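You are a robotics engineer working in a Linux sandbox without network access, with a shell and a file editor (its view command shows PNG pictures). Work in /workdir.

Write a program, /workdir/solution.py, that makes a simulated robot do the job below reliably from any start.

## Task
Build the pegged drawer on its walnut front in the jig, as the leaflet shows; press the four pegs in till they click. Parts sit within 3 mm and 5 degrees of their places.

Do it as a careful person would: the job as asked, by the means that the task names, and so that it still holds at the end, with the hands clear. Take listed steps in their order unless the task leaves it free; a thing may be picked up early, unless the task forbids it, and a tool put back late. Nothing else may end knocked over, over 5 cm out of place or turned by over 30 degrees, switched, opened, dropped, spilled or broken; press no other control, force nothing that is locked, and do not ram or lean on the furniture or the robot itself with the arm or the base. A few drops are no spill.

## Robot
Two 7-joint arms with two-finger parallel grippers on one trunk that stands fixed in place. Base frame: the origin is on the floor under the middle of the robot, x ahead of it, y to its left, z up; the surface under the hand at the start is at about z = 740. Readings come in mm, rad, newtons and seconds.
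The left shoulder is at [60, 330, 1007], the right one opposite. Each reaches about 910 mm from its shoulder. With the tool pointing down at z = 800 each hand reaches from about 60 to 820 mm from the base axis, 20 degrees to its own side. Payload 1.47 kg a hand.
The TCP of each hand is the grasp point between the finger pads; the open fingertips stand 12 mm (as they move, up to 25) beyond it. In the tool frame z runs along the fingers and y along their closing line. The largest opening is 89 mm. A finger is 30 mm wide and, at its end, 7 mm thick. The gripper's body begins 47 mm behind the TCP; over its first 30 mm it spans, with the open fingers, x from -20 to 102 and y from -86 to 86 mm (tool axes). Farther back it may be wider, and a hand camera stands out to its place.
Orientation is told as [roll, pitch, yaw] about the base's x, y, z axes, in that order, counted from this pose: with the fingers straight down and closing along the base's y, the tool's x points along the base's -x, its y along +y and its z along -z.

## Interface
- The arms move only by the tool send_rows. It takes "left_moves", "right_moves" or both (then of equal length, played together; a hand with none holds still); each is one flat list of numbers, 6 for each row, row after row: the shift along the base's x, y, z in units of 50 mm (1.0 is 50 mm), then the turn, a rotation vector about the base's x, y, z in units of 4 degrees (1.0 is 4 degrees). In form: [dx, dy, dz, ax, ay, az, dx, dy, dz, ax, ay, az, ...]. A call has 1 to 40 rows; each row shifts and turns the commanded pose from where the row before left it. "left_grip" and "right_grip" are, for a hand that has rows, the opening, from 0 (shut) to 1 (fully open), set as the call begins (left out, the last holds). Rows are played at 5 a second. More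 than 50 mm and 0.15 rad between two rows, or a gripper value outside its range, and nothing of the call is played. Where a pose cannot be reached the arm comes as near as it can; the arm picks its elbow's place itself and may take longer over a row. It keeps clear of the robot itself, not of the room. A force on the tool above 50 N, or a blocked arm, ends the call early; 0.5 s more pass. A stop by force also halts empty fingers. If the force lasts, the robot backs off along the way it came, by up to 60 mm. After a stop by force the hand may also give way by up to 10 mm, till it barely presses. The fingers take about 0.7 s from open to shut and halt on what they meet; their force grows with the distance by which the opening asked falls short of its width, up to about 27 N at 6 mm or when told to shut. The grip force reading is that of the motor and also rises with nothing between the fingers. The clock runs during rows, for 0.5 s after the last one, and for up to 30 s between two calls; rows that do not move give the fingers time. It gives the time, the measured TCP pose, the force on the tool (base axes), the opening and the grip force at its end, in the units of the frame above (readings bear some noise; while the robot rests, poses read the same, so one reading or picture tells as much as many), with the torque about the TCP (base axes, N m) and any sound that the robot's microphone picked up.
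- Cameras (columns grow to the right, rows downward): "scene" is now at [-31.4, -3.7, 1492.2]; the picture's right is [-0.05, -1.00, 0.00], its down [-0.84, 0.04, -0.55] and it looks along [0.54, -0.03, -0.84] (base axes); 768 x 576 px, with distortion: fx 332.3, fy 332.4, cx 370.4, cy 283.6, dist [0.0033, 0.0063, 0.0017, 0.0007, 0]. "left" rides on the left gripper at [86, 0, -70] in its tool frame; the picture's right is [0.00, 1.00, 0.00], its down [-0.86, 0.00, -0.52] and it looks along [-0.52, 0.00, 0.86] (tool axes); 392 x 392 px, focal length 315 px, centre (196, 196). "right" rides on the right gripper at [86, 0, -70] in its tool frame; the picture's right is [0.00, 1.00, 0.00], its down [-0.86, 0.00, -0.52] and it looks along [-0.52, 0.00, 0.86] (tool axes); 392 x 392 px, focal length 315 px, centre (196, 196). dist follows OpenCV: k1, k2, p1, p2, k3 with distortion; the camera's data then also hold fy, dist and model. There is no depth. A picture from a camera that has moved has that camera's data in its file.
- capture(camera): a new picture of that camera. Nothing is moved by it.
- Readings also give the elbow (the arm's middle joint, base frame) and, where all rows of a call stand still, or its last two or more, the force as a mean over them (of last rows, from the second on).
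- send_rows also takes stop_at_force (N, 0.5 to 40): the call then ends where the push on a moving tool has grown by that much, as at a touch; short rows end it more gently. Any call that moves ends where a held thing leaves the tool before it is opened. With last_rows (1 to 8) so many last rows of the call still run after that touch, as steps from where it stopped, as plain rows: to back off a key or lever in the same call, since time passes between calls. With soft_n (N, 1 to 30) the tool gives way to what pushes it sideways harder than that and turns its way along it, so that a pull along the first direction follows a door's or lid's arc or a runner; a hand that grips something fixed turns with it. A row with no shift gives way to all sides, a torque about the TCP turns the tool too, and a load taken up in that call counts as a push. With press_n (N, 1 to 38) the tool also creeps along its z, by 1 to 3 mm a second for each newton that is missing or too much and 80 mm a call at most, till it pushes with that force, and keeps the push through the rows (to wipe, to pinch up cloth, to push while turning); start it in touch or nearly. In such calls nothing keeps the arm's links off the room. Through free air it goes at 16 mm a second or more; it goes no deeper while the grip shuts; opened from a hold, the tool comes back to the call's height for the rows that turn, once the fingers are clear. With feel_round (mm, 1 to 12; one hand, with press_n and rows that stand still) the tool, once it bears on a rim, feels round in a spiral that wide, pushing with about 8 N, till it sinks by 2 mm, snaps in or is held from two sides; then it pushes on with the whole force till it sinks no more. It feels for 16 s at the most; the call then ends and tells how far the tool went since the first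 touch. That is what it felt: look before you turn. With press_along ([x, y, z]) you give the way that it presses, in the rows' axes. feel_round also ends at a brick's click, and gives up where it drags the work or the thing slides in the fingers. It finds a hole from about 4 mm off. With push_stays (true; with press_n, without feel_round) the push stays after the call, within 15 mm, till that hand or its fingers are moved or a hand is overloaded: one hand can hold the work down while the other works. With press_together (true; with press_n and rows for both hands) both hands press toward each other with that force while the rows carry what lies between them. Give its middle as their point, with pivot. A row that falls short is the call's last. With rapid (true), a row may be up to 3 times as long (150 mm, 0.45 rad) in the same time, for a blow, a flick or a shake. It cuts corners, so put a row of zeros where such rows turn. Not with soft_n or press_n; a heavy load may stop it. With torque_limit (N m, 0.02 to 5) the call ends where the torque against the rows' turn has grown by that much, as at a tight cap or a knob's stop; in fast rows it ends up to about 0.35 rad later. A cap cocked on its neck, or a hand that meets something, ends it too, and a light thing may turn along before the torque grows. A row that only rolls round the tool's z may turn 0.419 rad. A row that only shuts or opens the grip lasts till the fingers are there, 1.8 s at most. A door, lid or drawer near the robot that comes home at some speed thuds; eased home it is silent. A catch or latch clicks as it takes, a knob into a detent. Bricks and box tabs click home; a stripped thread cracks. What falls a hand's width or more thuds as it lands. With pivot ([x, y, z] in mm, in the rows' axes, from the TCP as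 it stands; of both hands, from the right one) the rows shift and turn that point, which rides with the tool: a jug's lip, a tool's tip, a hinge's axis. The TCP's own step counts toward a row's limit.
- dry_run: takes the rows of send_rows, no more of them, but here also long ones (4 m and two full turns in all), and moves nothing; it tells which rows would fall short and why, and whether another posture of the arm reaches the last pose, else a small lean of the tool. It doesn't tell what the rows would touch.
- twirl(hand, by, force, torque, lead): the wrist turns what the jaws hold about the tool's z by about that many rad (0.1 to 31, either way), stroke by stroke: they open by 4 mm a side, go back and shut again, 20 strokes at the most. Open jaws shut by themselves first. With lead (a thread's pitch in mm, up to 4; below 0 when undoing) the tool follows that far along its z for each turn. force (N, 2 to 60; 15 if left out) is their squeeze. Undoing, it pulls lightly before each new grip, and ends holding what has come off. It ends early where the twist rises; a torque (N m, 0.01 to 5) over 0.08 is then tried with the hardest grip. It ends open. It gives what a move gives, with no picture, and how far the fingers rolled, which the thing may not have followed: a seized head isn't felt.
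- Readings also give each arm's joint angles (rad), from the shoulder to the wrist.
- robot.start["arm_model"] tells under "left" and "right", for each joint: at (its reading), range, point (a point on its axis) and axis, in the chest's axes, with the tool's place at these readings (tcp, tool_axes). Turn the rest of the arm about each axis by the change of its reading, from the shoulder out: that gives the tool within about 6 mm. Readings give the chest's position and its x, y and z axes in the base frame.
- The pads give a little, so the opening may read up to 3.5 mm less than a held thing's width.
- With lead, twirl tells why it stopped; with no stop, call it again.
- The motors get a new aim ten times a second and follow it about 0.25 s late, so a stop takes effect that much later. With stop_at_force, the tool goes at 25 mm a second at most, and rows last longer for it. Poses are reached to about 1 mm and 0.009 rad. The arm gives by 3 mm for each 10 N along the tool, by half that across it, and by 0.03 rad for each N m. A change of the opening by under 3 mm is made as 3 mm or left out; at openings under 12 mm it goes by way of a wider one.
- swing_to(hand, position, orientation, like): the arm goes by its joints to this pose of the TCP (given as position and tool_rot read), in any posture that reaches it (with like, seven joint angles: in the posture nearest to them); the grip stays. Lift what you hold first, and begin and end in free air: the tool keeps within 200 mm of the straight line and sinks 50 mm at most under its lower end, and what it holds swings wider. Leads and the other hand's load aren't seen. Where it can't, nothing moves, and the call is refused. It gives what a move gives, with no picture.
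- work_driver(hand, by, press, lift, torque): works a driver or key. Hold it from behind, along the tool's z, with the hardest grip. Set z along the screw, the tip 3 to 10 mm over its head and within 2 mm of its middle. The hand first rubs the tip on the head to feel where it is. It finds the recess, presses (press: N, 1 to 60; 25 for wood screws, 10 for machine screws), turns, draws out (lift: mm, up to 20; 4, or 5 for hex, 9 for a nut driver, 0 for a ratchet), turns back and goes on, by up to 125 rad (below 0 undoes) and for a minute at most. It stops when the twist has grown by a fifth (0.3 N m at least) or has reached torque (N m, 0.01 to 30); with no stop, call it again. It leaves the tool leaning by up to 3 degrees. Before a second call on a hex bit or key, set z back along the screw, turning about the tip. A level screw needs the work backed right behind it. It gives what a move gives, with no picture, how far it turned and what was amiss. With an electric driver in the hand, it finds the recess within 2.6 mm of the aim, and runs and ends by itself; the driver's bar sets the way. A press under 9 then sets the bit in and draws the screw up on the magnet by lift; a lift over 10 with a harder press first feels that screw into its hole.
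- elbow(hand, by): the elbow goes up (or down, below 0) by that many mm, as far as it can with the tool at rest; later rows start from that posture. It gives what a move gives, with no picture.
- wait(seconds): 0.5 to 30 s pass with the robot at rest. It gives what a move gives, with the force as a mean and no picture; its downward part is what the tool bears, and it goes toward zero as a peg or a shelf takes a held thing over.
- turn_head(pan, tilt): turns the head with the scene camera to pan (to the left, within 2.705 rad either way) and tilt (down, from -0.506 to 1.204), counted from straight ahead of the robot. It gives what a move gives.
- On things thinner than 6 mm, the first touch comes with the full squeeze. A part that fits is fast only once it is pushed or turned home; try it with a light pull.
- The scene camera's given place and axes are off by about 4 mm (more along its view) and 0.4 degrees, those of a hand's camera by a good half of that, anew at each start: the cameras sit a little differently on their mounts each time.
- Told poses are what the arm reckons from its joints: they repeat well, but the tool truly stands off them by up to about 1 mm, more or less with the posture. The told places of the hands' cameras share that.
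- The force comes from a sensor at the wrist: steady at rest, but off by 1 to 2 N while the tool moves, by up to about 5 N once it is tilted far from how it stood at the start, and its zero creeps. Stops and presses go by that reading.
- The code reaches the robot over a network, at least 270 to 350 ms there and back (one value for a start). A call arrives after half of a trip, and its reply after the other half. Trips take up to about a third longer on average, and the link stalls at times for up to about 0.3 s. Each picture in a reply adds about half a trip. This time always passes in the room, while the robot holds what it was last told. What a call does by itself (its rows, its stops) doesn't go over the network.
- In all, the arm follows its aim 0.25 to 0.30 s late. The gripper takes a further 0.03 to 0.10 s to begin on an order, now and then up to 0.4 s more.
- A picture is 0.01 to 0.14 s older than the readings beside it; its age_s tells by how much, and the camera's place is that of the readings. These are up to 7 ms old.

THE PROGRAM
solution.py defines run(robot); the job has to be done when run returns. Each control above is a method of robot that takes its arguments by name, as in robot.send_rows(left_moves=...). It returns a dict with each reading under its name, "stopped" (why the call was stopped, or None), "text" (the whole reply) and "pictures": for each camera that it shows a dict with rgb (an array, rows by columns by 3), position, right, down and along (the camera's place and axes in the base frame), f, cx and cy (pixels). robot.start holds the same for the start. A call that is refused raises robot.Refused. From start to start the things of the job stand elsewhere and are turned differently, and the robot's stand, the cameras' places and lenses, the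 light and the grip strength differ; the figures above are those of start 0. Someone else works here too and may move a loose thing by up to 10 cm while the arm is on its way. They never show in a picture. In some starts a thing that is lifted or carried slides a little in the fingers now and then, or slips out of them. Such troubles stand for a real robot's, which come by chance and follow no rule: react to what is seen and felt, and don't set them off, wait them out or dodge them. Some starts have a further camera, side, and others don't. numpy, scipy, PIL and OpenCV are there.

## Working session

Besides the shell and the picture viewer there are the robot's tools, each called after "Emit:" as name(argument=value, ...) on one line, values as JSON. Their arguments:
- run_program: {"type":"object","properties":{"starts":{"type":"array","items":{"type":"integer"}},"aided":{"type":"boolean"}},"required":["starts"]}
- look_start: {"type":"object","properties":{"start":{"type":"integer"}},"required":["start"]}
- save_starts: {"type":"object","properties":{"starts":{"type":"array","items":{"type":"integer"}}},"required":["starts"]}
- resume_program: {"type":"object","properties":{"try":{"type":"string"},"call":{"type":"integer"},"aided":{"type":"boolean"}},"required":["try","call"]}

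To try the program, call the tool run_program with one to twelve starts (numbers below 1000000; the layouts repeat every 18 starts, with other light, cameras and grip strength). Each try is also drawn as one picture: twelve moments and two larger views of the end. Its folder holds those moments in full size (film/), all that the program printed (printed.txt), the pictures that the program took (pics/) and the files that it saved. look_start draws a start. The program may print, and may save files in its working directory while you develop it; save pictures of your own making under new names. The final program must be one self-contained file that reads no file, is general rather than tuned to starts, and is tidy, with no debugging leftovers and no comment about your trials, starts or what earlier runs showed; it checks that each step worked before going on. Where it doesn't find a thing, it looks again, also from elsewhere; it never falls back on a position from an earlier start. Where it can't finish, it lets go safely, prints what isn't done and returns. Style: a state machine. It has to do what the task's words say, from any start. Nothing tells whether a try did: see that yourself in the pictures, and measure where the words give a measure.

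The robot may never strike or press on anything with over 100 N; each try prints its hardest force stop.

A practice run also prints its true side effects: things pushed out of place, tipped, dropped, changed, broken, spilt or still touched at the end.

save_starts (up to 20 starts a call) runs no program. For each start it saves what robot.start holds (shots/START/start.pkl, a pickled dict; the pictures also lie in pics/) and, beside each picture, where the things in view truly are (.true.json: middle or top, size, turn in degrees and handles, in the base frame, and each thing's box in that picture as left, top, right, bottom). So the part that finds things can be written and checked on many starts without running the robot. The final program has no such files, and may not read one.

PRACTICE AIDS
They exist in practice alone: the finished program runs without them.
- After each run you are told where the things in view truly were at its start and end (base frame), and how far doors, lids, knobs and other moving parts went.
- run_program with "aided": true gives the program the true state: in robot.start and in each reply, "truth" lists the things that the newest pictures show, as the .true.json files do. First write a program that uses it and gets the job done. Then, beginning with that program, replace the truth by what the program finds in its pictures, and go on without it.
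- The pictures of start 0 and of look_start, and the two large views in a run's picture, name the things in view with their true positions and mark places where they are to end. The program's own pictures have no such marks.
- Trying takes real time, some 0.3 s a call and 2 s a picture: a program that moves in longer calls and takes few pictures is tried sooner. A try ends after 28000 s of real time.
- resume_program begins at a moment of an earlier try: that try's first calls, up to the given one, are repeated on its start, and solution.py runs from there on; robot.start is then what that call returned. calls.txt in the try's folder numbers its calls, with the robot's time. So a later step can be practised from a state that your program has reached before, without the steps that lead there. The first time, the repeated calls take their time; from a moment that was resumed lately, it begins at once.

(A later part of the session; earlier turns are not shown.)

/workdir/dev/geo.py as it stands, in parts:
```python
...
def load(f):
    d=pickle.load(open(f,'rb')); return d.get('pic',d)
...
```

```bash
cd /workdir; python3 - <<'EOF'
import pickle,numpy as np
from scipy.spatial.transform import Rotation as Rot
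R0=np.diag([-1.,1,-1])
for s in (0,4,14):
  D=pickle.load(open(f'runs/011_start{s}/pics.pkl','rb'))
  for hh in ('left','right'):
    A=[]
    for n,d in D.items():
        h=d['cam']
        if h!=hh or not('cal' in n and n[-1]!='0' or '_h' in n or 'grip' in n): continue
        r=d['read'];p=d['pic']
        R=Rot.from_euler('xyz',r[h+'_tool_rot']).as_matrix()@R0
        Rc=np.c_[p['right'],p['down'],p['along']]
        M=R.T@Rc
        N=np.array([[0,-.857,-.515],[1,0,0],[0,-.515,.857]])
        A.append(np.r_[R.T@(p['position']-r[h+'_position']),Rot.from_matrix(M@N.T).as_rotvec()*1000])
    A=np.array(A); print(s,hh,len(A),np.round(np.median(A,0),2),np.round(A.std(0),2))
print(np.round(A[:12],1))
D=pickle.load(open(f'runs/011_start4/pics.pkl','rb'))
print([ (k,v) for k,v in D['bot_h2']['read'].items() if 'left' not in k])
EOF
python3 - <<'EOF'
import pickle,cv2,numpy as np
D=pickle.load(open('/workdir/runs/011_start4/pics.pkl','rb'));E=pickle.load(open('/workdir/runs/011_start14/pics.pkl','rb'))
cv2.imwrite('/workdir/tmp/a.png',np.hstack([D['scene_end']['pic']['rgb'],E['scene']['pic']['rgb']])[:,:,::-1])
EOF
```

```text
0 left 19 [ 85.     0.1  -70.59  -0.11  -1.04  -0.23] [0.39 0.31 0.2  0.96 1.27 0.82]
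0 right 17 [ 85.31  -0.3  -70.87   1.75  -1.45  -0.78] [0.37 0.21 0.25 1.24 0.96 1.03]
4 left 15 [ 84.95  -0.51 -70.8   -0.14  -0.28   0.1 ] [0.71 0.43 1.11 1.21 1.75 0.78]
4 right 15 [ 85.31  -0.25 -71.02   0.56  -2.88  -0.12] [0.36 0.31 0.19 0.98 1.04 0.95]
14 left 19 [ 8.620e+01  5.200e-01 -7.068e+01 -5.000e-02 -2.070e+00 -1.250e+00] [0.43 0.37 0.23 0.69 0.76 0.67]
14 right 17 [ 85.49   0.34 -70.97   0.28  -1.98  -1.82] [0.46 0.28 0.19 0.5  0.73 0.95]
[[ 84.8  -0.2 -71.   -0.6  -3.5  -1.7]
 [ 85.8   0.3 -71.1   0.3  -1.6  -3.3]
 [ 86.   -0.1 -70.9   1.   -3.2  -2.8]
 [ 85.5  -0.2 -70.9   0.7  -2.1  -1.8]
 [ 86.1   0.3 -71.    0.2  -1.7  -1.2]
 [ 84.7   0.3 -70.8  -0.7  -1.3  -0.3]
 [ 85.3  -0.2 -71.1   0.1  -2.5  -2. ]
 [ 85.3   0.3 -70.9   0.5  -2.5  -0.9]
 [ 85.    0.5 -70.6   0.6  -1.8  -0.3]
 [ 85.1   0.3 -70.9   0.4  -2.   -1.7]
 [ 85.3  -0.  -71.    0.4  -2.   -1.9]
 [ 85.7   0.6 -70.7   0.8  -3.3  -1.9]]
[('stopped', 'stopped in row 6 (right hand): the held thing left the tool; the commanded pose is now the measured one'), ('clock', 210.2), ('right_position', [528.2, -114.7, 1083.9]), ('right_tool_rot', [-0.004, -0.006, -1.566]), ('right_wrist_force', [-0.4, 0.2, -0.6]), ('right_moment', [-0.04, -0.07, 0.0]), ('right_width', 0.0), ('right_gripper_force', 20.5), ('right_joint angles', [0.503, 0.136, -0.077, 1.539, 0.007, 1.471, -1.15]), ('right_elbow', [141.9, -289.0, 1290.0]), ("right joints allow a turn about the tool's z of", [4.189, -1.92]), ('chest position', [-0.0, -0.2, 1007.1]), ('chest axes', [[1.0, 0.0, 0.0], [0.0, 1.0, 0.0], [0.0, 0.0, 1.0]]), ('head pan, tilt', [-0.002, 0.979]), ('heard', 'thud'), ('stops so far', '1, the hardest at 54 N'), ('stopped in row 6 (right hand)', 'the held thing left the tool; the commanded pose is now the measured one')]
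```

View /workdir/tmp/a.png

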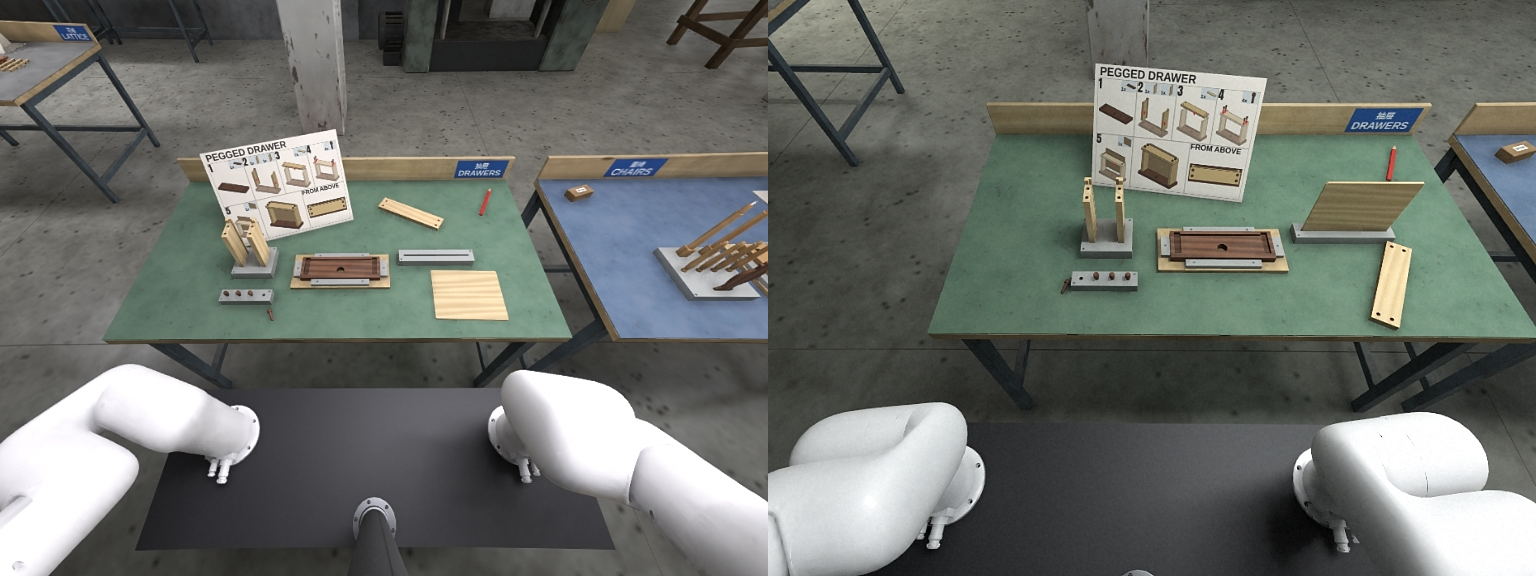

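```bash
cd /workdir && ls && ls dev runs shots && cat dev/base.py dev/geo.py dev/mont.py
```

```text
dev
pics
runs
shots
solution.py
start0
tmp
dev:
base.py
collect.py
geo.py
mont.py

runs:
002_start1
004_start3
005_start3
006_start3
007_start3
008_start3
009_start3
010_start0
010_start14
010_start4
011_start0
011_start14
011_start4

shots:
0
1
10
1000
1001
1002
1003
11
12
13
14
15
16
17
18
19
2
20
3
36
37
4
5
500006
50005
5004
54
55
6
7
8
9
import numpy as np, pickle, time
from scipy.spatial.transform import Rotation as Rot
R0=np.diag([-1.,1,-1])
def ori(a): return Rot.from_euler('xyz',a,degrees=True).as_matrix()@R0
SH={'left':np.array([60,330,1007.]),'right':np.array([60,-330,1007.])}
SG={'left':1,'right':-1}
def slack(h,p,a):
    z=ori(a)[:,2]; d=np.array(p)-247*z-SH[h]; al=d@z; r=np.linalg.norm(d-al*z)
    return 649-np.hypot(al,r-76)
class B:
    def __init__(s,robot):
        s.r=robot; s.last=robot.start; s.quiet=False; s.pics={}
        s.cmd={h:(np.array(s.last[h+'_position']),np.degrees(s.last[h+'_tool_rot'])) for h in SH}
    def pose(s,h):
        return np.array(s.last[h+'_position']), Rot.from_euler('xyz',s.last[h+'_tool_rot']).as_matrix()@R0
    def show(s,h,tag=''):
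        L=s.last;p,R=s.pose(h); e=p-s.cmd[h][0]; er=Rot.from_matrix(R@ori(s.cmd[h][1]).T).as_rotvec()*1000
        if s.quiet and not L['stopped'] and not L.get('heard') and np.linalg.norm(e)<3 and np.linalg.norm(er)<20: return
        print(tag,h[0],'cmd',np.round(s.cmd[h][0],1),np.round(s.cmd[h][1]),'err',np.round(e,1),np.round(er).astype(int),'F',L[h+'_wrist_force'],'w',L[h+'_width'],'t',L['clock'],(L['stopped'] or '')[:70],L.get('heard',''))
    def go(s,h,p=None,a=None,grip=None,step=45,astep=8,still=0,**kw):
        p0,a0=s.cmd[h]
        a=a0 if a is None else np.array(a,float)
        p=p0 if p is None else np.array(p,float)
        n=int(max(1,np.ceil(np.linalg.norm(p-p0)/step),np.ceil(np.linalg.norm(a-a0)/astep)))
        Rs=[ori(a0+(a-a0)*i/n) for i in range(n+1)]
        rows=[list((p-p0)/n/50)+list(np.degrees(Rot.from_matrix(Rs[i+1]@Rs[i].T).as_rotvec())/4) for i in range(n)]+[[0]*6]*still
        s.cmd[h]=(p,a)
        while rows:
            k={h+'_moves':[float(v) for r in rows[:40] for v in r]}; rows=rows[40:]
            if grip is not None: k[h+'_grip']=grip
            s.last=s.r.send_rows(**k,**kw)
            if s.last['stopped']: break
        s.show(h)
        if s.last['stopped']:
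            e=np.degrees(s.last[h+'_tool_rot']); e[2]+=360*np.round((a[2]-e[2])/360)
            s.cmd[h]=(s.pose(h)[0],e)
        return s.last
    def by(s,h,d,**kw): return s.go(h,s.cmd[h][0]+d,**kw)
    def shot(s,c,name):
        r=s.r.capture(camera=c)
        p=r['pictures'][c]
        s.pics[name]=dict(pic=p,read={k:v for k,v in s.last.items() if k not in('pictures','truth','text')},truth=r.get('truth'),cam=c)
        return r
    def save(s): pickle.dump(s.pics,open('pics.pkl','wb'))
import numpy as np,pickle,cv2
def load(f):
    d=pickle.load(open(f,'rb')); return d.get('pic',d)
def proj(p,X):
    X=np.asarray(X,float)-p['position']
    x=X@p['right'];y=X@p['down'];z=X@p['along']
    return np.stack([p['cx']+p['f']*x/z,p['cy']+p.get('fy',p['f'])*y/z],-1)
def back(p,uv,z):
    uv=np.asarray(uv,float)
    d=p['along']+np.multiply.outer((uv[...,0]-p['cx'])/p['f'],p['right'])+np.multiply.outer((uv[...,1]-p['cy'])/p['f'],p['down'])
    t=(z-p['position'][2])/d[...,2]
    return p['position']+d*t[...,None]
def ortho(p,c,hx,hy,z,s=8,grid=10):
    xs=c[0]+hx-np.arange(int(2*hx*s))/s; ys=c[1]+hy-np.arange(int(2*hy*s))/s
    X=np.stack(np.broadcast_arrays(xs[:,None],ys[None,:],z),-1)
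    uv=(proj(p,X)-0.5).astype(np.float32)
    im=cv2.remap(p['rgb'][:,:,::-1],uv[...,0],uv[...,1],cv2.INTER_CUBIC)
    if grid:
        for x in np.arange(-hx,hx+1):
            if x%grid==0:
                r=int((hx-x)*s); cv2.line(im,(0,r),(14,r),(0,255,255),1); cv2.putText(im,str(int(x)),(16,r+4),0,0.4,(0,255,255))
        for y in np.arange(-hy,hy+1):
            if y%grid==0:
                r=int((hy-y)*s); cv2.line(im,(r,0),(r,14),(0,255,255),1); cv2.putText(im,str(int(y)),(r-8,26),0,0.4,(0,255,255))
    return im
def edges(p,a,b,w=2,thr=4,n=None):
    """gradient peaks along the world line a-b, averaged across +-w"""
    a=np.array(a,float);b=np.array(b,float);L=np.linalg.norm(b-a);d=(b-a)/L
    n=np.cross(d,[0,0,1]) if n is None else np.array(n,float)
    t=np.arange(0,L,0.05);X=a+t[:,None,None]*d+np.linspace(-w,w,21)[None,:,None]*n
    uv=(proj(p,X)-0.5).astype(np.float32)
    v=cv2.remap(p['rgb'].astype(np.float32),uv[...,0],uv[...,1],cv2.INTER_CUBIC).mean(1)
    from scipy.ndimage import gaussian_filter1d as g
    gr=np.linalg.norm(g(v,6,axis=0,order=1),axis=1)*20
    sg=np.sign(g(v.sum(1),6,order=1))
    k=np.argmax(abs(d))
    return [(round(float((a+t[i]*d)[k]),2),int(gr[i]*sg[i])) for i in range(1,len(t)-1) if gr[i]>thr and gr[i]>=gr[i-1] and gr[i]>gr[i+1]]
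import sys,pickle,cv2,numpy as np
def load(f):
    if f.endswith('.pkl'):
        d=pickle.load(open(f,'rb')); d=d.get('pic',d); return d['rgb'][:,:,::-1].copy()
    return cv2.imread(f)
out=sys.argv[1]; sc=float(sys.argv[2]); cols=int(sys.argv[3]); ims=[]
for f in sys.argv[4:]:
    im=load(f)
    if im.shape[0]==392: im=im[::-1,::-1]
    im=cv2.resize(im,None,fx=sc,fy=sc,interpolation=cv2.INTER_CUBIC if sc>1 else cv2.INTER_AREA)
    cv2.putText(im,'/'.join(f.split('/')[-1:])[:-4],(5,18),0,0.55,(0,255,255),1)
    ims.append(im)
H=max(i.shape[0] for i in ims);W=max(i.shape[1] for i in ims)
ims=[cv2.copyMakeBorder(i,0,H-i.shape[0],0,W-i.shape[1],0) for i in ims]
while len(ims)%cols: ims.append(ims[0]*0)
cv2.imwrite(out,np.vstack([np.hstack(ims[i:i+cols]) for i in range(0,len(ims),cols)]))
```

View /workdir/start0/pics/000_scene.png

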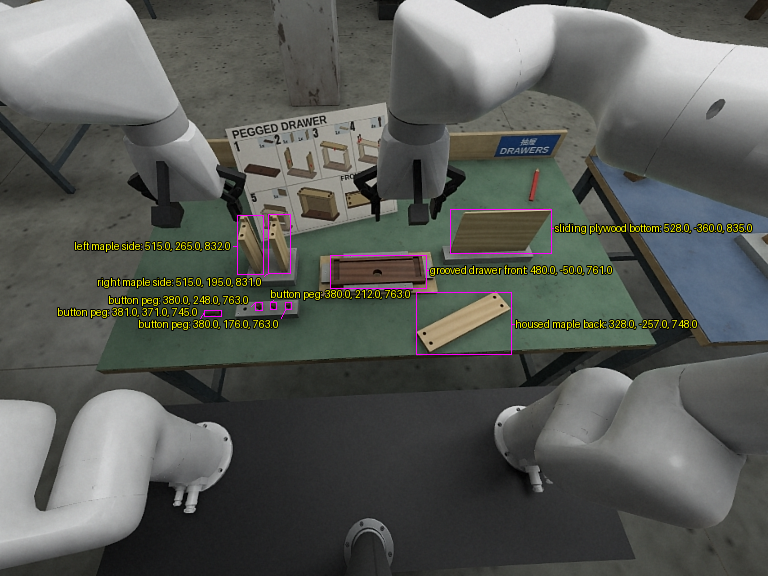

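```bash
cd /workdir && ls runs/004_start3 runs/007_start3 runs/009_start3 runs/011_start0 && python3 dev/mont.py tmp/m.png 1.2 3 runs/004_start3/leaflet.pkl runs/004_start3/front_a.pkl runs/004_start3/sides_a.pkl runs/004_start3/pegs_a.pkl runs/004_start3/back_a.pkl runs/004_start3/bottom_a.pkl; cat dev/collect.py
```

```text
runs/004_start3:
back_a.pkl
bottom_a.pkl
bottom_b.pkl
calls.txt
film
film.png
front_a.pkl
front_b.pkl
front_c.pkl
front_d.pkl
front_e.pkl
front_f.pkl
leaf_0.pkl
leaf_1.pkl
leaf_2.pkl
leaf_3.pkl
leaf_all.pkl
pegs_a.pkl
pics
printed.txt
scene0.pkl
sides_a.pkl
sides_b.pkl
sides_c.pkl
sides_d.pkl
solution.py

runs/007_start3:
b_over.pkl
b_over_s.pkl
calls.txt
film
film.png
pics
printed.txt
s0_done.pkl
s0_grip.pkl
s0_in.pkl
s0_near.pkl
s0_over.pkl
s0_touch.pkl
s0_up.pkl
s1_done.pkl
s1_grip.pkl
s1_in.pkl
s1_near.pkl
s1_over.pkl
s1_touch.pkl
s1_up.pkl
solution.py

runs/009_start3:
back_on.pkl
calls.txt
film
film.png
holesL.pkl
holesR.pkl
peg_done.pkl
peg_in.pkl
peg_let.pkl
peg_over.pkl
peg_touch.pkl
pics
printed.txt
solution.py
x.pkl

runs/011_start0:
calls.txt
film
film.png
pics
pics.pkl
printed.txt
solution.py
import numpy as np, pickle, time
from scipy.spatial.transform import Rotation as Rot
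R0=np.diag([-1.,1,-1])
def ori(a): return Rot.from_euler('xyz',a,degrees=True).as_matrix()@R0
SH={'left':np.array([60,330,1007.]),'right':np.array([60,-330,1007.])}
SG={'left':1,'right':-1}
def slack(h,p,a):
    z=ori(a)[:,2]; d=np.array(p)-247*z-SH[h]; al=d@z; r=np.linalg.norm(d-al*z)
    return 649-np.hypot(al,r-76)
class B:
    def __init__(s,robot):
        s.r=robot; s.last=robot.start; s.quiet=False; s.pics={}
        s.cmd={h:(np.array(s.last[h+'_position']),np.degrees(s.last[h+'_tool_rot'])) for h in SH}
    def pose(s,h):
        return np.array(s.last[h+'_position']), Rot.from_euler('xyz',s.last[h+'_tool_rot']).as_matrix()@R0
    def show(s,h,tag=''):
        L=s.last;p,R=s.pose(h); e=p-s.cmd[h][0]; er=Rot.from_matrix(R@ori(s.cmd[h][1]).T).as_rotvec()*1000
        if s.quiet and not L['stopped'] and not L.get('heard') and np.linalg.norm(e)<3 and np.linalg.norm(er)<20: return
        print(tag,h[0],'cmd',np.round(s.cmd[h][0],1),np.round(s.cmd[h][1]),'err',np.round(e,1),np.round(er).astype(int),'F',L[h+'_wrist_force'],'w',L[h+'_width'],'t',L['clock'],(L['stopped'] or '')[:70],L.get('heard',''))
    def go(s,h,p=None,a=None,grip=None,step=45,astep=8,still=0,**kw):
        p0,a0=s.cmd[h]
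        a=a0 if a is None else np.array(a,float)
        p=p0 if p is None else np.array(p,float)
        n=int(max(1,np.ceil(np.linalg.norm(p-p0)/step),np.ceil(np.linalg.norm(a-a0)/astep)))
        Rs=[ori(a0+(a-a0)*i/n) for i in range(n+1)]
        rows=[list((p-p0)/n/50)+list(np.degrees(Rot.from_matrix(Rs[i+1]@Rs[i].T).as_rotvec())/4) for i in range(n)]+[[0]*6]*still
        s.cmd[h]=(p,a)
        while rows:
            k={h+'_moves':[float(v) for r in rows[:40] for v in r]}; rows=rows[40:]
            if grip is not None: k[h+'_grip']=grip
            s.last=s.r.send_rows(**k,**kw)
            if s.last['stopped']: break
        s.show(h)
        if s.last['stopped']:
            e=np.degrees(s.last[h+'_tool_rot']); e[2]+=360*np.round((a[2]-e[2])/360)
            s.cmd[h]=(s.pose(h)[0],e)
        return s.last
    def by(s,h,d,**kw): return s.go(h,s.cmd[h][0]+d,**kw)
    def shot(s,c,name):
        r=s.r.capture(camera=c)
        p=r['pictures'][c]
        s.pics[name]=dict(pic=p,read={k:v for k,v in s.last.items() if k not in('pictures','truth','text')},truth=r.get('truth'),cam=c)
        return r
    def save(s): pickle.dump(s.pics,open('pics.pkl','wb'))
def run(robot):
    b=B(robot); b.quiet=True
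    try: job(b)
    finally: b.save()
def job(b):
    def park(h):
        p=b.cmd[h][0].copy(); 
        d=p[:2]-SH[h][:2]; d*=min(1,600/np.linalg.norm(d))
        b.go(h,[*(SH[h][:2]+d),1080],[0,0,b.cmd[h][1][2]]); b.go(h,[420,SG[h]*520,1090],[0,0,SG[h]*60]); b.go(h,[130,SG[h]*680,1100],[0,0,SG[h]*90])
    def unpark(h): b.go(h,[420,SG[h]*520,1090],[0,0,SG[h]*60])
    park('left');park('right')
    b.last=b.r.turn_head(pan=0,tilt=0.98)
    T=b.shot('scene','scene')['truth']
    g=lambda n:[t for t in T if n in t['name']]
    F=np.array(g('bottom')[0]['centre'])+[-48,310,-74]
    def carry(h,name,key,c0,moves):
        rel=[]
        for i,(d,st) in enumerate(moves):
            r=b.by(h,d,step=st,still=1)
            tr=b.shot(h,f'{name}_h{i}')['truth']
            p=b.pose(h)[0]
            c=[t for t in tr if key in t['name']]
            if c:
                t=min(c,key=lambda t:np.linalg.norm(np.array(t['centre'])-p-c0)); e=np.array(t['centre'])-p-c0
                rel.append((np.round(e).astype(int).tolist(),t['tilt']))
            else: rel.append(None)
            if r['stopped']: print('LOST',name,i,rel,[(t['centre'],t['yaw'],t['tilt']) for t in b.shot('scene',name+'_lost')['truth'] if key in t['name']]); return False
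        if any(r is None or max(np.abs(r[0]))>2 or r[1]>1 for r in rel): print('SLID',name,rel)
        return True
    for h in SH:
        s=SG[h]; unpark(h)
        c=F+[0,s*60,0]
        while slack(h,[c[0],c[1],930],[0,0,0])<35: c[:2]+=(SH[h][:2]-c[:2])*0.01
        b.go(h,[c[0]-40,c[1],1020],[0,0,0]); b.shot(h,h+'_cal0')
        for i,(z,pi,y) in enumerate([(900,0,0),(900,0,90),(900,0,180),(900,0,250),(900,25,90),(880,-20,0),(900,25,0)]):
            b.go(h,[c[0]-(40 if pi>0 else 0),c[1],z],[0,pi,s*y],still=1); b.shot(h,f'{h}_cal{i+1}')
        b.go(h,[c[0]-20,c[1],1000],[0,0,0])
        if h=='left':
            S=np.array(g('left maple')[0]['centre'])
            b.go(h,[S[0]-30,S[1]-35,1000]); b.shot(h,'sides0')
            b.go(h,[S[0],S[1],960],grip=0.4,still=1); b.shot(h,'sides1')
            b.go(h,[S[0],S[1],897],step=15); b.go(h,grip=0,still=3); b.shot(h,'side_grip')
            c0=S-b.pose(h)[0]
            if carry(h,'side','left maple',c0,[([0,0,45],5),([-70,0,0],15),([-35,-150,0],20),([35,150,0],20),([70,0,0],15)]):
                b.go(h,[S[0],S[1],895],step=3,stop_at_force=4)
                if b.pose(h)[0][2]>912: b.go(h,still=3,press_n=8,feel_round=4)
            b.go(h,grip=0.4,still=2); b.go(h,[S[0],S[1],1000],[0,0,0])
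            for t in g('peg'):
                if t['tilt']>20:
                    P=np.array(t['centre']); b.go(h,[P[0]-30,P[1],1000],grip=1); b.shot(h,'lying0')
                    b.go(h,[P[0]-20,P[1],1000]); 
                    if abs(P[1]-S[1]+35)>150 or P[0]<S[0]-90: b.go(h,[P[0]-20,P[1],830],still=1); b.shot(h,'lying1'); b.go(h,[P[0]-20,P[1],1000])
            P=np.array([t for t in g('peg') if t['tilt']<20][0]['centre'])
            b.go(h,[P[0],P[1],1000],grip=1); b.go(h,[P[0],P[1],860],still=1); b.shot(h,'rack0')
            b.go(h,[P[0],P[1],820],grip=0.3,still=1); b.shot(h,'rack1')
            b.go(h,[P[0],P[1],794],step=5); b.go(h,grip=0,still=3); b.shot(h,'peg_grip')
            if carry(h,'peg','peg',P-b.pose(h)[0],[([0,0,30],6),([0,0,190],25),([0,-150,0],25),([0,150,0],25),([0,0,-190],25)]):
                b.go(h,[P[0],P[1],792],step=3,stop_at_force=4)
            b.go(h,grip=0.3,still=2); b.go(h,[P[0],P[1],1000],[0,0,0]);b.go(h,grip=1)
        else:
            t=g('back')[0]; P=np.array(t['centre']); y=(t['yaw']+150)%180-150
            ax=np.array([np.cos(np.radians(y)),np.sin(np.radians(y)),0])
            d=P[:2]-SH[h][:2]; d*=min(1,640/np.linalg.norm(d)); up=[*(SH[h][:2]+d),1000]
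            if slack(h,P+[0,0,100],[0,0,0])<25: P=P-40*ax*np.sign(ax[:2]@d)
            b.go(h,up,[0,0,y]); b.shot(h,'back0')
            b.go(h,[P[0],P[1],900],still=1); b.shot(h,'back1')
            b.go(h,[P[0],P[1],800],grip=0.85,still=1); b.shot(h,'back2')
            b.go(h,[P[0],P[1],762],step=6,stop_at_force=6); b.go(h,grip=0,still=3); b.shot(h,'back_grip')
            if carry(h,'back','back',np.array(t['centre'])-b.pose(h)[0],[([0,0,25],5),([0,0,100],20),([0,0,-100],20)]):
                b.by(h,[0,0,-26],step=3,stop_at_force=4)
            b.go(h,grip=0.85,still=2); b.go(h,[P[0],P[1],900]); b.go(h,up,grip=1)
            P=np.array(g('bottom')[0]['centre'])
            b.go(h,[P[0]-110,P[1],1020],[0,0,0]); b.shot(h,'bot0')
            b.go(h,[P[0],P[1],1000],[0,0,-90]); b.shot(h,'bot1')
            b.go(h,[P[0],P[1],915],grip=0.4,step=20); b.go(h,grip=0,still=3); b.shot(h,'bot_grip')
            if carry(h,'bot','bottom',P-b.pose(h)[0],[([0,0,40],5),([-50,0,130],20),([0,150,0],20),([0,-150,0],20),([50,0,-130],20)]):
                b.by(h,[0,0,-42],step=3,stop_at_force=4)
                if b.pose(h)[0][2]>930: b.go(h,still=3,press_n=8,feel_round=4)
            b.go(h,grip=0.4,still=2); b.by(h,[0,0,60])
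        park(h)
    b.shot('scene','scene_end')Traceback (most recent call last):
  File "/workdir/dev/mont.py", line 8, in <module>
    im=load(f)
  File "/workdir/dev/mont.py", line 4, in load
    d=pickle.load(open(f,'rb')); d=d.get('pic',d); return d['rgb'][:,:,::-1].copy()
                  ~~~~^^^^^^^^
FileNotFoundError: [Errno 2] No such file or directory: 'runs/004_start3/leaflet.pkl'
```

View /workdir/tmp/m.png

```text
The path /workdir/tmp/m.png does not exist. Please provide a valid path.
```

```bash
cd /workdir && python3 dev/mont.py tmp/m.png 1.2 3 runs/004_start3/leaf_all.pkl runs/004_start3/front_a.pkl runs/004_start3/sides_a.pkl runs/004_start3/pegs_a.pkl runs/004_start3/back_a.pkl runs/004_start3/bottom_a.pkl
```

```text
(no output)
```

View /workdir/tmp/m.png

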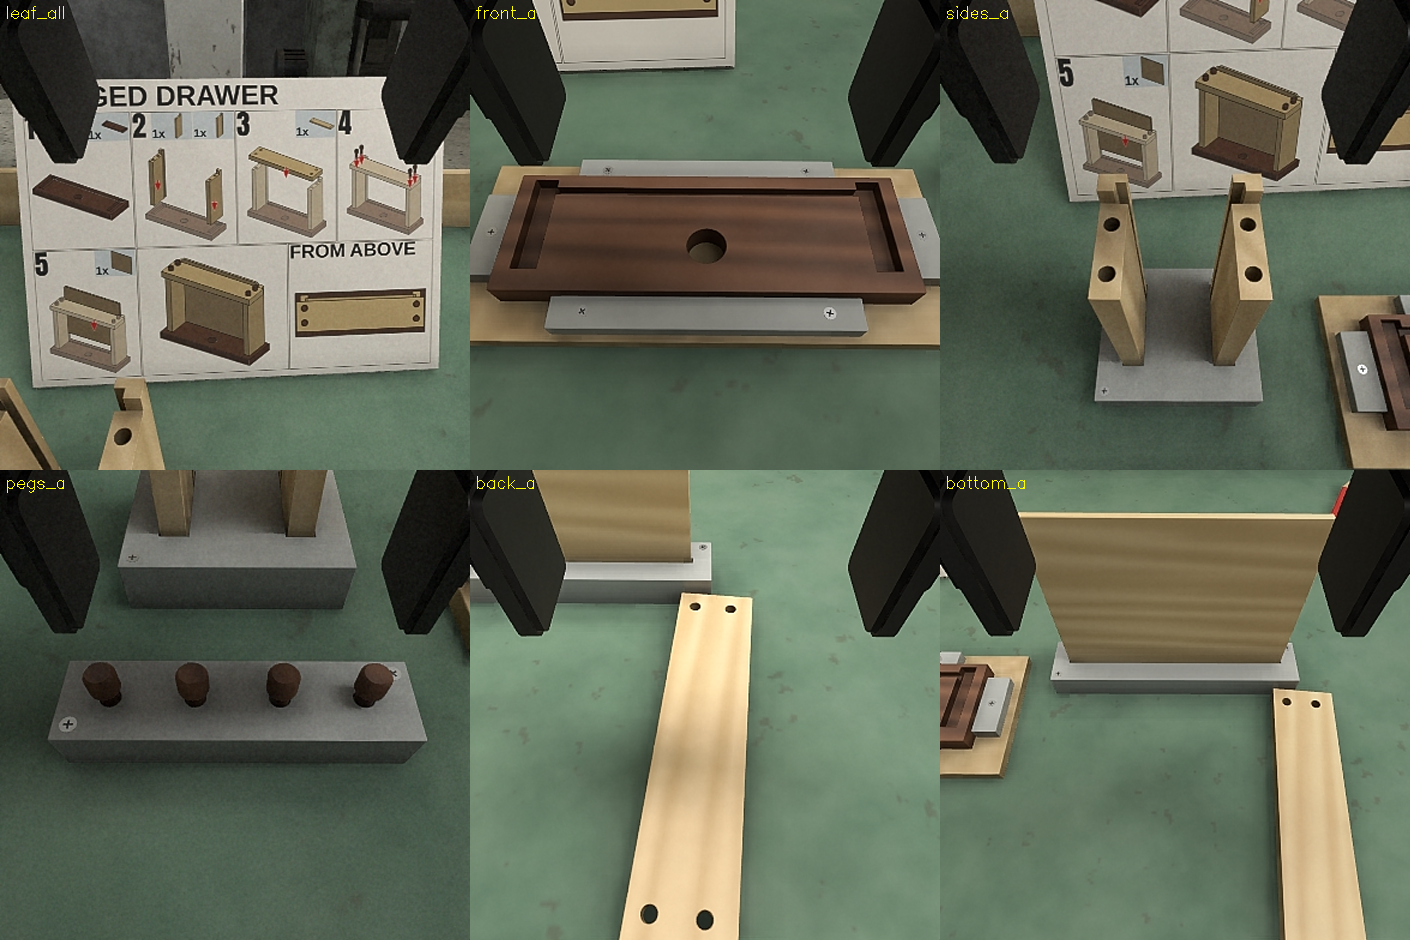

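```bash
cd /workdir && python3 -c "
import pickle,json,glob,numpy as np
s=pickle.load(open('shots/0/start.pkl','rb'))
print(s.keys()); print(s['arm_model']['left']); print(s['arm_model']['right'])
print({k:v for k,v in s['pictures']['scene'].items() if k!='rgb'})
for i in range(18):
    T=json.load(open(glob.glob(f'shots/{i}/pics/*scene.true.json')[0]))
    T=T if isinstance(T,list) else T.get('things',T)
    if i==0: print([t['name'] for t in T]); print(T[0])
    for t in T:
        if 'leaf' in t['name'] or 'instr' in t['name']: print(i,t['centre'],t['size'],t['yaw'])
"
```

```text
dict_keys(['stopped', 'text', 'clock', 'left_position', 'left_tool_rot', 'left_wrist_force', 'left_moment', 'left_width', 'left_gripper_force', 'left_joint angles', 'left_elbow', 'right_position', 'right_tool_rot', 'right_wrist_force', 'right_moment', 'right_width', 'right_gripper_force', 'right_joint angles', 'right_elbow', 'chest position', 'chest axes', 'head pan, tilt', 'pictures', 'arm_model'])
{'at': [1.44758, -0.79919, -0.77597, 2.10836, -0.52988, 1.6523, -2.34485], 'range': [[-3.05433, 3.05433], [-2.02458, 2.05949], [-3.05433, 3.05433], [-0.05236, 3.15905], [-3.05433, 3.05433], [-1.65806, 3.10669], [-3.05433, 3.05433]], 'point': [[60.0, 330.0, 0.0], [60.0, 330.0, 0.0], [34.2, 538.4, 204.3], [73.9, 517.0, 231.2], [336.0, 303.4, 326.1], [336.0, 303.4, 326.1], [389.1, 249.0, 229.2]], 'axis': [[0.0, 0.0, -1.0], [0.9924, 0.1229, 0.0], [0.0881, -0.7114, -0.6972], [0.6484, 0.5723, -0.502], [-0.6946, 0.7146, -0.0824], [0.717, 0.6971, 0.0019], [-0.0021, -0.0005, 1.0]], 'slides': [False, False, False, False, False, False, False], 'tcp': [389.4, 249.1, 79.4], 'tool_axes': [[-1.0, 0.0027, -0.0021], [0.0027, 1.0, 0.0005], [0.0021, 0.0005, -1.0]]}
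{'at': [0.80634, -0.25552, -0.13666, 1.9717, -0.03491, 1.42262, -2.46126], 'range': [[-3.05433, 3.05433], [-2.02458, 2.05949], [-3.05433, 3.05433], [-0.05236, 3.15905], [-3.05433, 3.05433], [-1.65806, 3.10669], [-3.05433, 3.05433]], 'point': [[60.0, -330.0, 0.0], [60.0, -330.0, 0.0], [8.7, -383.5, 283.5], [48.7, -352.1, 296.6], [322.9, -134.2, 322.9], [322.9, -134.2, 322.9], [382.1, -86.5, 226.0]], 'axis': [[0.0, 0.0, 1.0], [-0.7218, 0.6922, 0.0], [-0.1749, -0.1824, 0.9675], [-0.6238, 0.7808, 0.0344], [0.7697, 0.6213, -0.147], [-0.6281, 0.7781, 0.0], [0.0005, 0.0004, -1.0]], 'slides': [False, False, False, False, False, False, False], 'tcp': [382.2, -86.4, 76.2], 'tool_axes': [[-1.0, 0.0012, -0.0005], [0.0012, 1.0, 0.0004], [0.0005, 0.0004, -1.0]]}
{'position': array([ -31.4,   -3.7, 1492.2]), 'right': array([-0.0515, -0.9987,  0.    ]), 'down': array([-0.8371,  0.0432, -0.5454]), 'along': array([ 0.5446, -0.0281, -0.8382]), 'f': 332.3, 'cx': 370.4, 'cy': 283.6, 'fy': 332.4, 'dist': array([0.0033, 0.0063, 0.0017, 0.0007, 0.    ]), 'model': 'radial', 'age_s': 0.043}
['left maple side', 'right maple side', 'housed maple back', 'sliding plywood bottom', 'button peg', 'button peg', 'button peg', 'button peg', 'grooved drawer front']
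{'name': 'left maple side', 'centre': [515.0, 265.0, 832.0], 'size': [15.0, 66.0, 171.0], 'yaw': -90.0, 'tilt': 0, 'foot_top_z': [746.0, 917.0], 'box': [237, 215, 263, 274]}
1 [799.0, 179.0, 873.0] [420.0, 193.0, 265.0] -80.0
2 [798.0, 211.0, 873.0] [420.0, 193.0, 265.0] -95.0
3 [712.0, 189.0, 873.0] [420.0, 193.0, 265.0] -87.0
5 [797.0, -51.0, 873.0] [420.0, 193.0, 265.0] -98.0
6 [622.0, 156.0, 873.0] [420.0, 193.0, 265.0] -88.0
7 [707.0, 80.0, 873.0] [420.0, 193.0, 265.0] -92.0
8 [716.0, 72.0, 873.0] [420.0, 193.0, 265.0] -105.0
9 [686.0, 120.0, 873.0] [420.0, 193.0, 265.0] -89.0
10 [694.0, 199.0, 873.0] [420.0, 193.0, 265.0] -81.0
11 [690.0, 44.0, 873.0] [420.0, 193.0, 265.0] -100.0
12 [832.0, 28.0, 873.0] [420.0, 193.0, 265.0] -90.0
13 [725.0, 169.0, 873.0] [420.0, 193.0, 265.0] -89.0
15 [823.0, 239.0, 873.0] [420.0, 193.0, 265.0] -100.0
17 [646.0, 262.0, 873.0] [420.0, 193.0, 265.0] -84.0
```

```bash
cd /workdir && python3 -c "
import pickle,cv2,numpy as np
for s in (0,4,14):
    P=pickle.load(open(f'runs/011_start{s}/pics.pkl','rb'))
    print(s,list(P))
P=pickle.load(open('runs/011_start0/pics.pkl','rb'))
ims=[P[k]['pic']['rgb'][::-1,::-1,::-1] for k in ('lying1','rack1','peg_grip','peg_h1','side_h0','bot_h0')]
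ims=[cv2.resize((255*(i/255.)**0.7).astype(np.uint8),None,fx=1.25,fy=1.25,interpolation=cv2.INTER_CUBIC) for i in ims]
cv2.imwrite('tmp/m.png',np.vstack([np.hstack(ims[:3]),np.hstack(ims[3:])]))
"
```

```text
0 ['scene', 'left_cal0', 'left_cal1', 'left_cal2', 'left_cal3', 'left_cal4', 'left_cal5', 'left_cal6', 'left_cal7', 'sides0', 'sides1', 'side_grip', 'side_h0', 'side_h1', 'side_h2', 'side_h3', 'side_h4', 'lying0', 'lying1', 'rack0', 'rack1', 'peg_grip', 'peg_h0', 'peg_h1', 'peg_h2', 'peg_h3', 'peg_h4', 'right_cal0', 'right_cal1', 'right_cal2', 'right_cal3', 'right_cal4', 'right_cal5', 'right_cal6', 'right_cal7', 'back0', 'back1', 'back2', 'back_grip', 'back_h0', 'back_h1', 'back_h2', 'bot0', 'bot1', 'bot_grip', 'bot_h0', 'bot_h1', 'bot_h2', 'bot_h3', 'bot_h4', 'scene_end']
4 ['scene', 'left_cal0', 'left_cal1', 'left_cal2', 'left_cal3', 'left_cal4', 'left_cal5', 'left_cal6', 'left_cal7', 'sides0', 'sides1', 'side_grip', 'side_h0', 'side_lost', 'lying0', 'lying1', 'rack0', 'rack1', 'peg_grip', 'peg_h0', 'peg_h1', 'peg_h2', 'peg_h3', 'peg_h4', 'right_cal0', 'right_cal1', 'right_cal2', 'right_cal3', 'right_cal4', 'right_cal5', 'right_cal6', 'right_cal7', 'back0', 'back1', 'back2', 'back_grip', 'back_h0', 'back_h1', 'back_h2', 'bot0', 'bot1', 'bot_grip', 'bot_h0', 'bot_h1', 'bot_h2', 'bot_lost', 'scene_end']
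14 ['scene', 'left_cal0', 'left_cal1', 'left_cal2', 'left_cal3', 'left_cal4', 'left_cal5', 'left_cal6', 'left_cal7', 'sides0', 'sides1', 'side_grip', 'side_h0', 'side_h1', 'side_h2', 'side_h3', 'side_h4', 'lying0', 'lying1', 'rack0', 'rack1', 'peg_grip', 'peg_h0', 'peg_h1', 'peg_h2', 'peg_h3', 'peg_h4', 'right_cal0', 'right_cal1', 'right_cal2', 'right_cal3', 'right_cal4', 'right_cal5', 'right_cal6', 'right_cal7', 'back0', 'back1', 'back2', 'back_grip', 'back_h0', 'back_h1', 'back_h2', 'bot0', 'bot1', 'bot_grip', 'bot_h0', 'bot_h1', 'bot_h2', 'bot_h3', 'bot_h4', 'scene_end']
```

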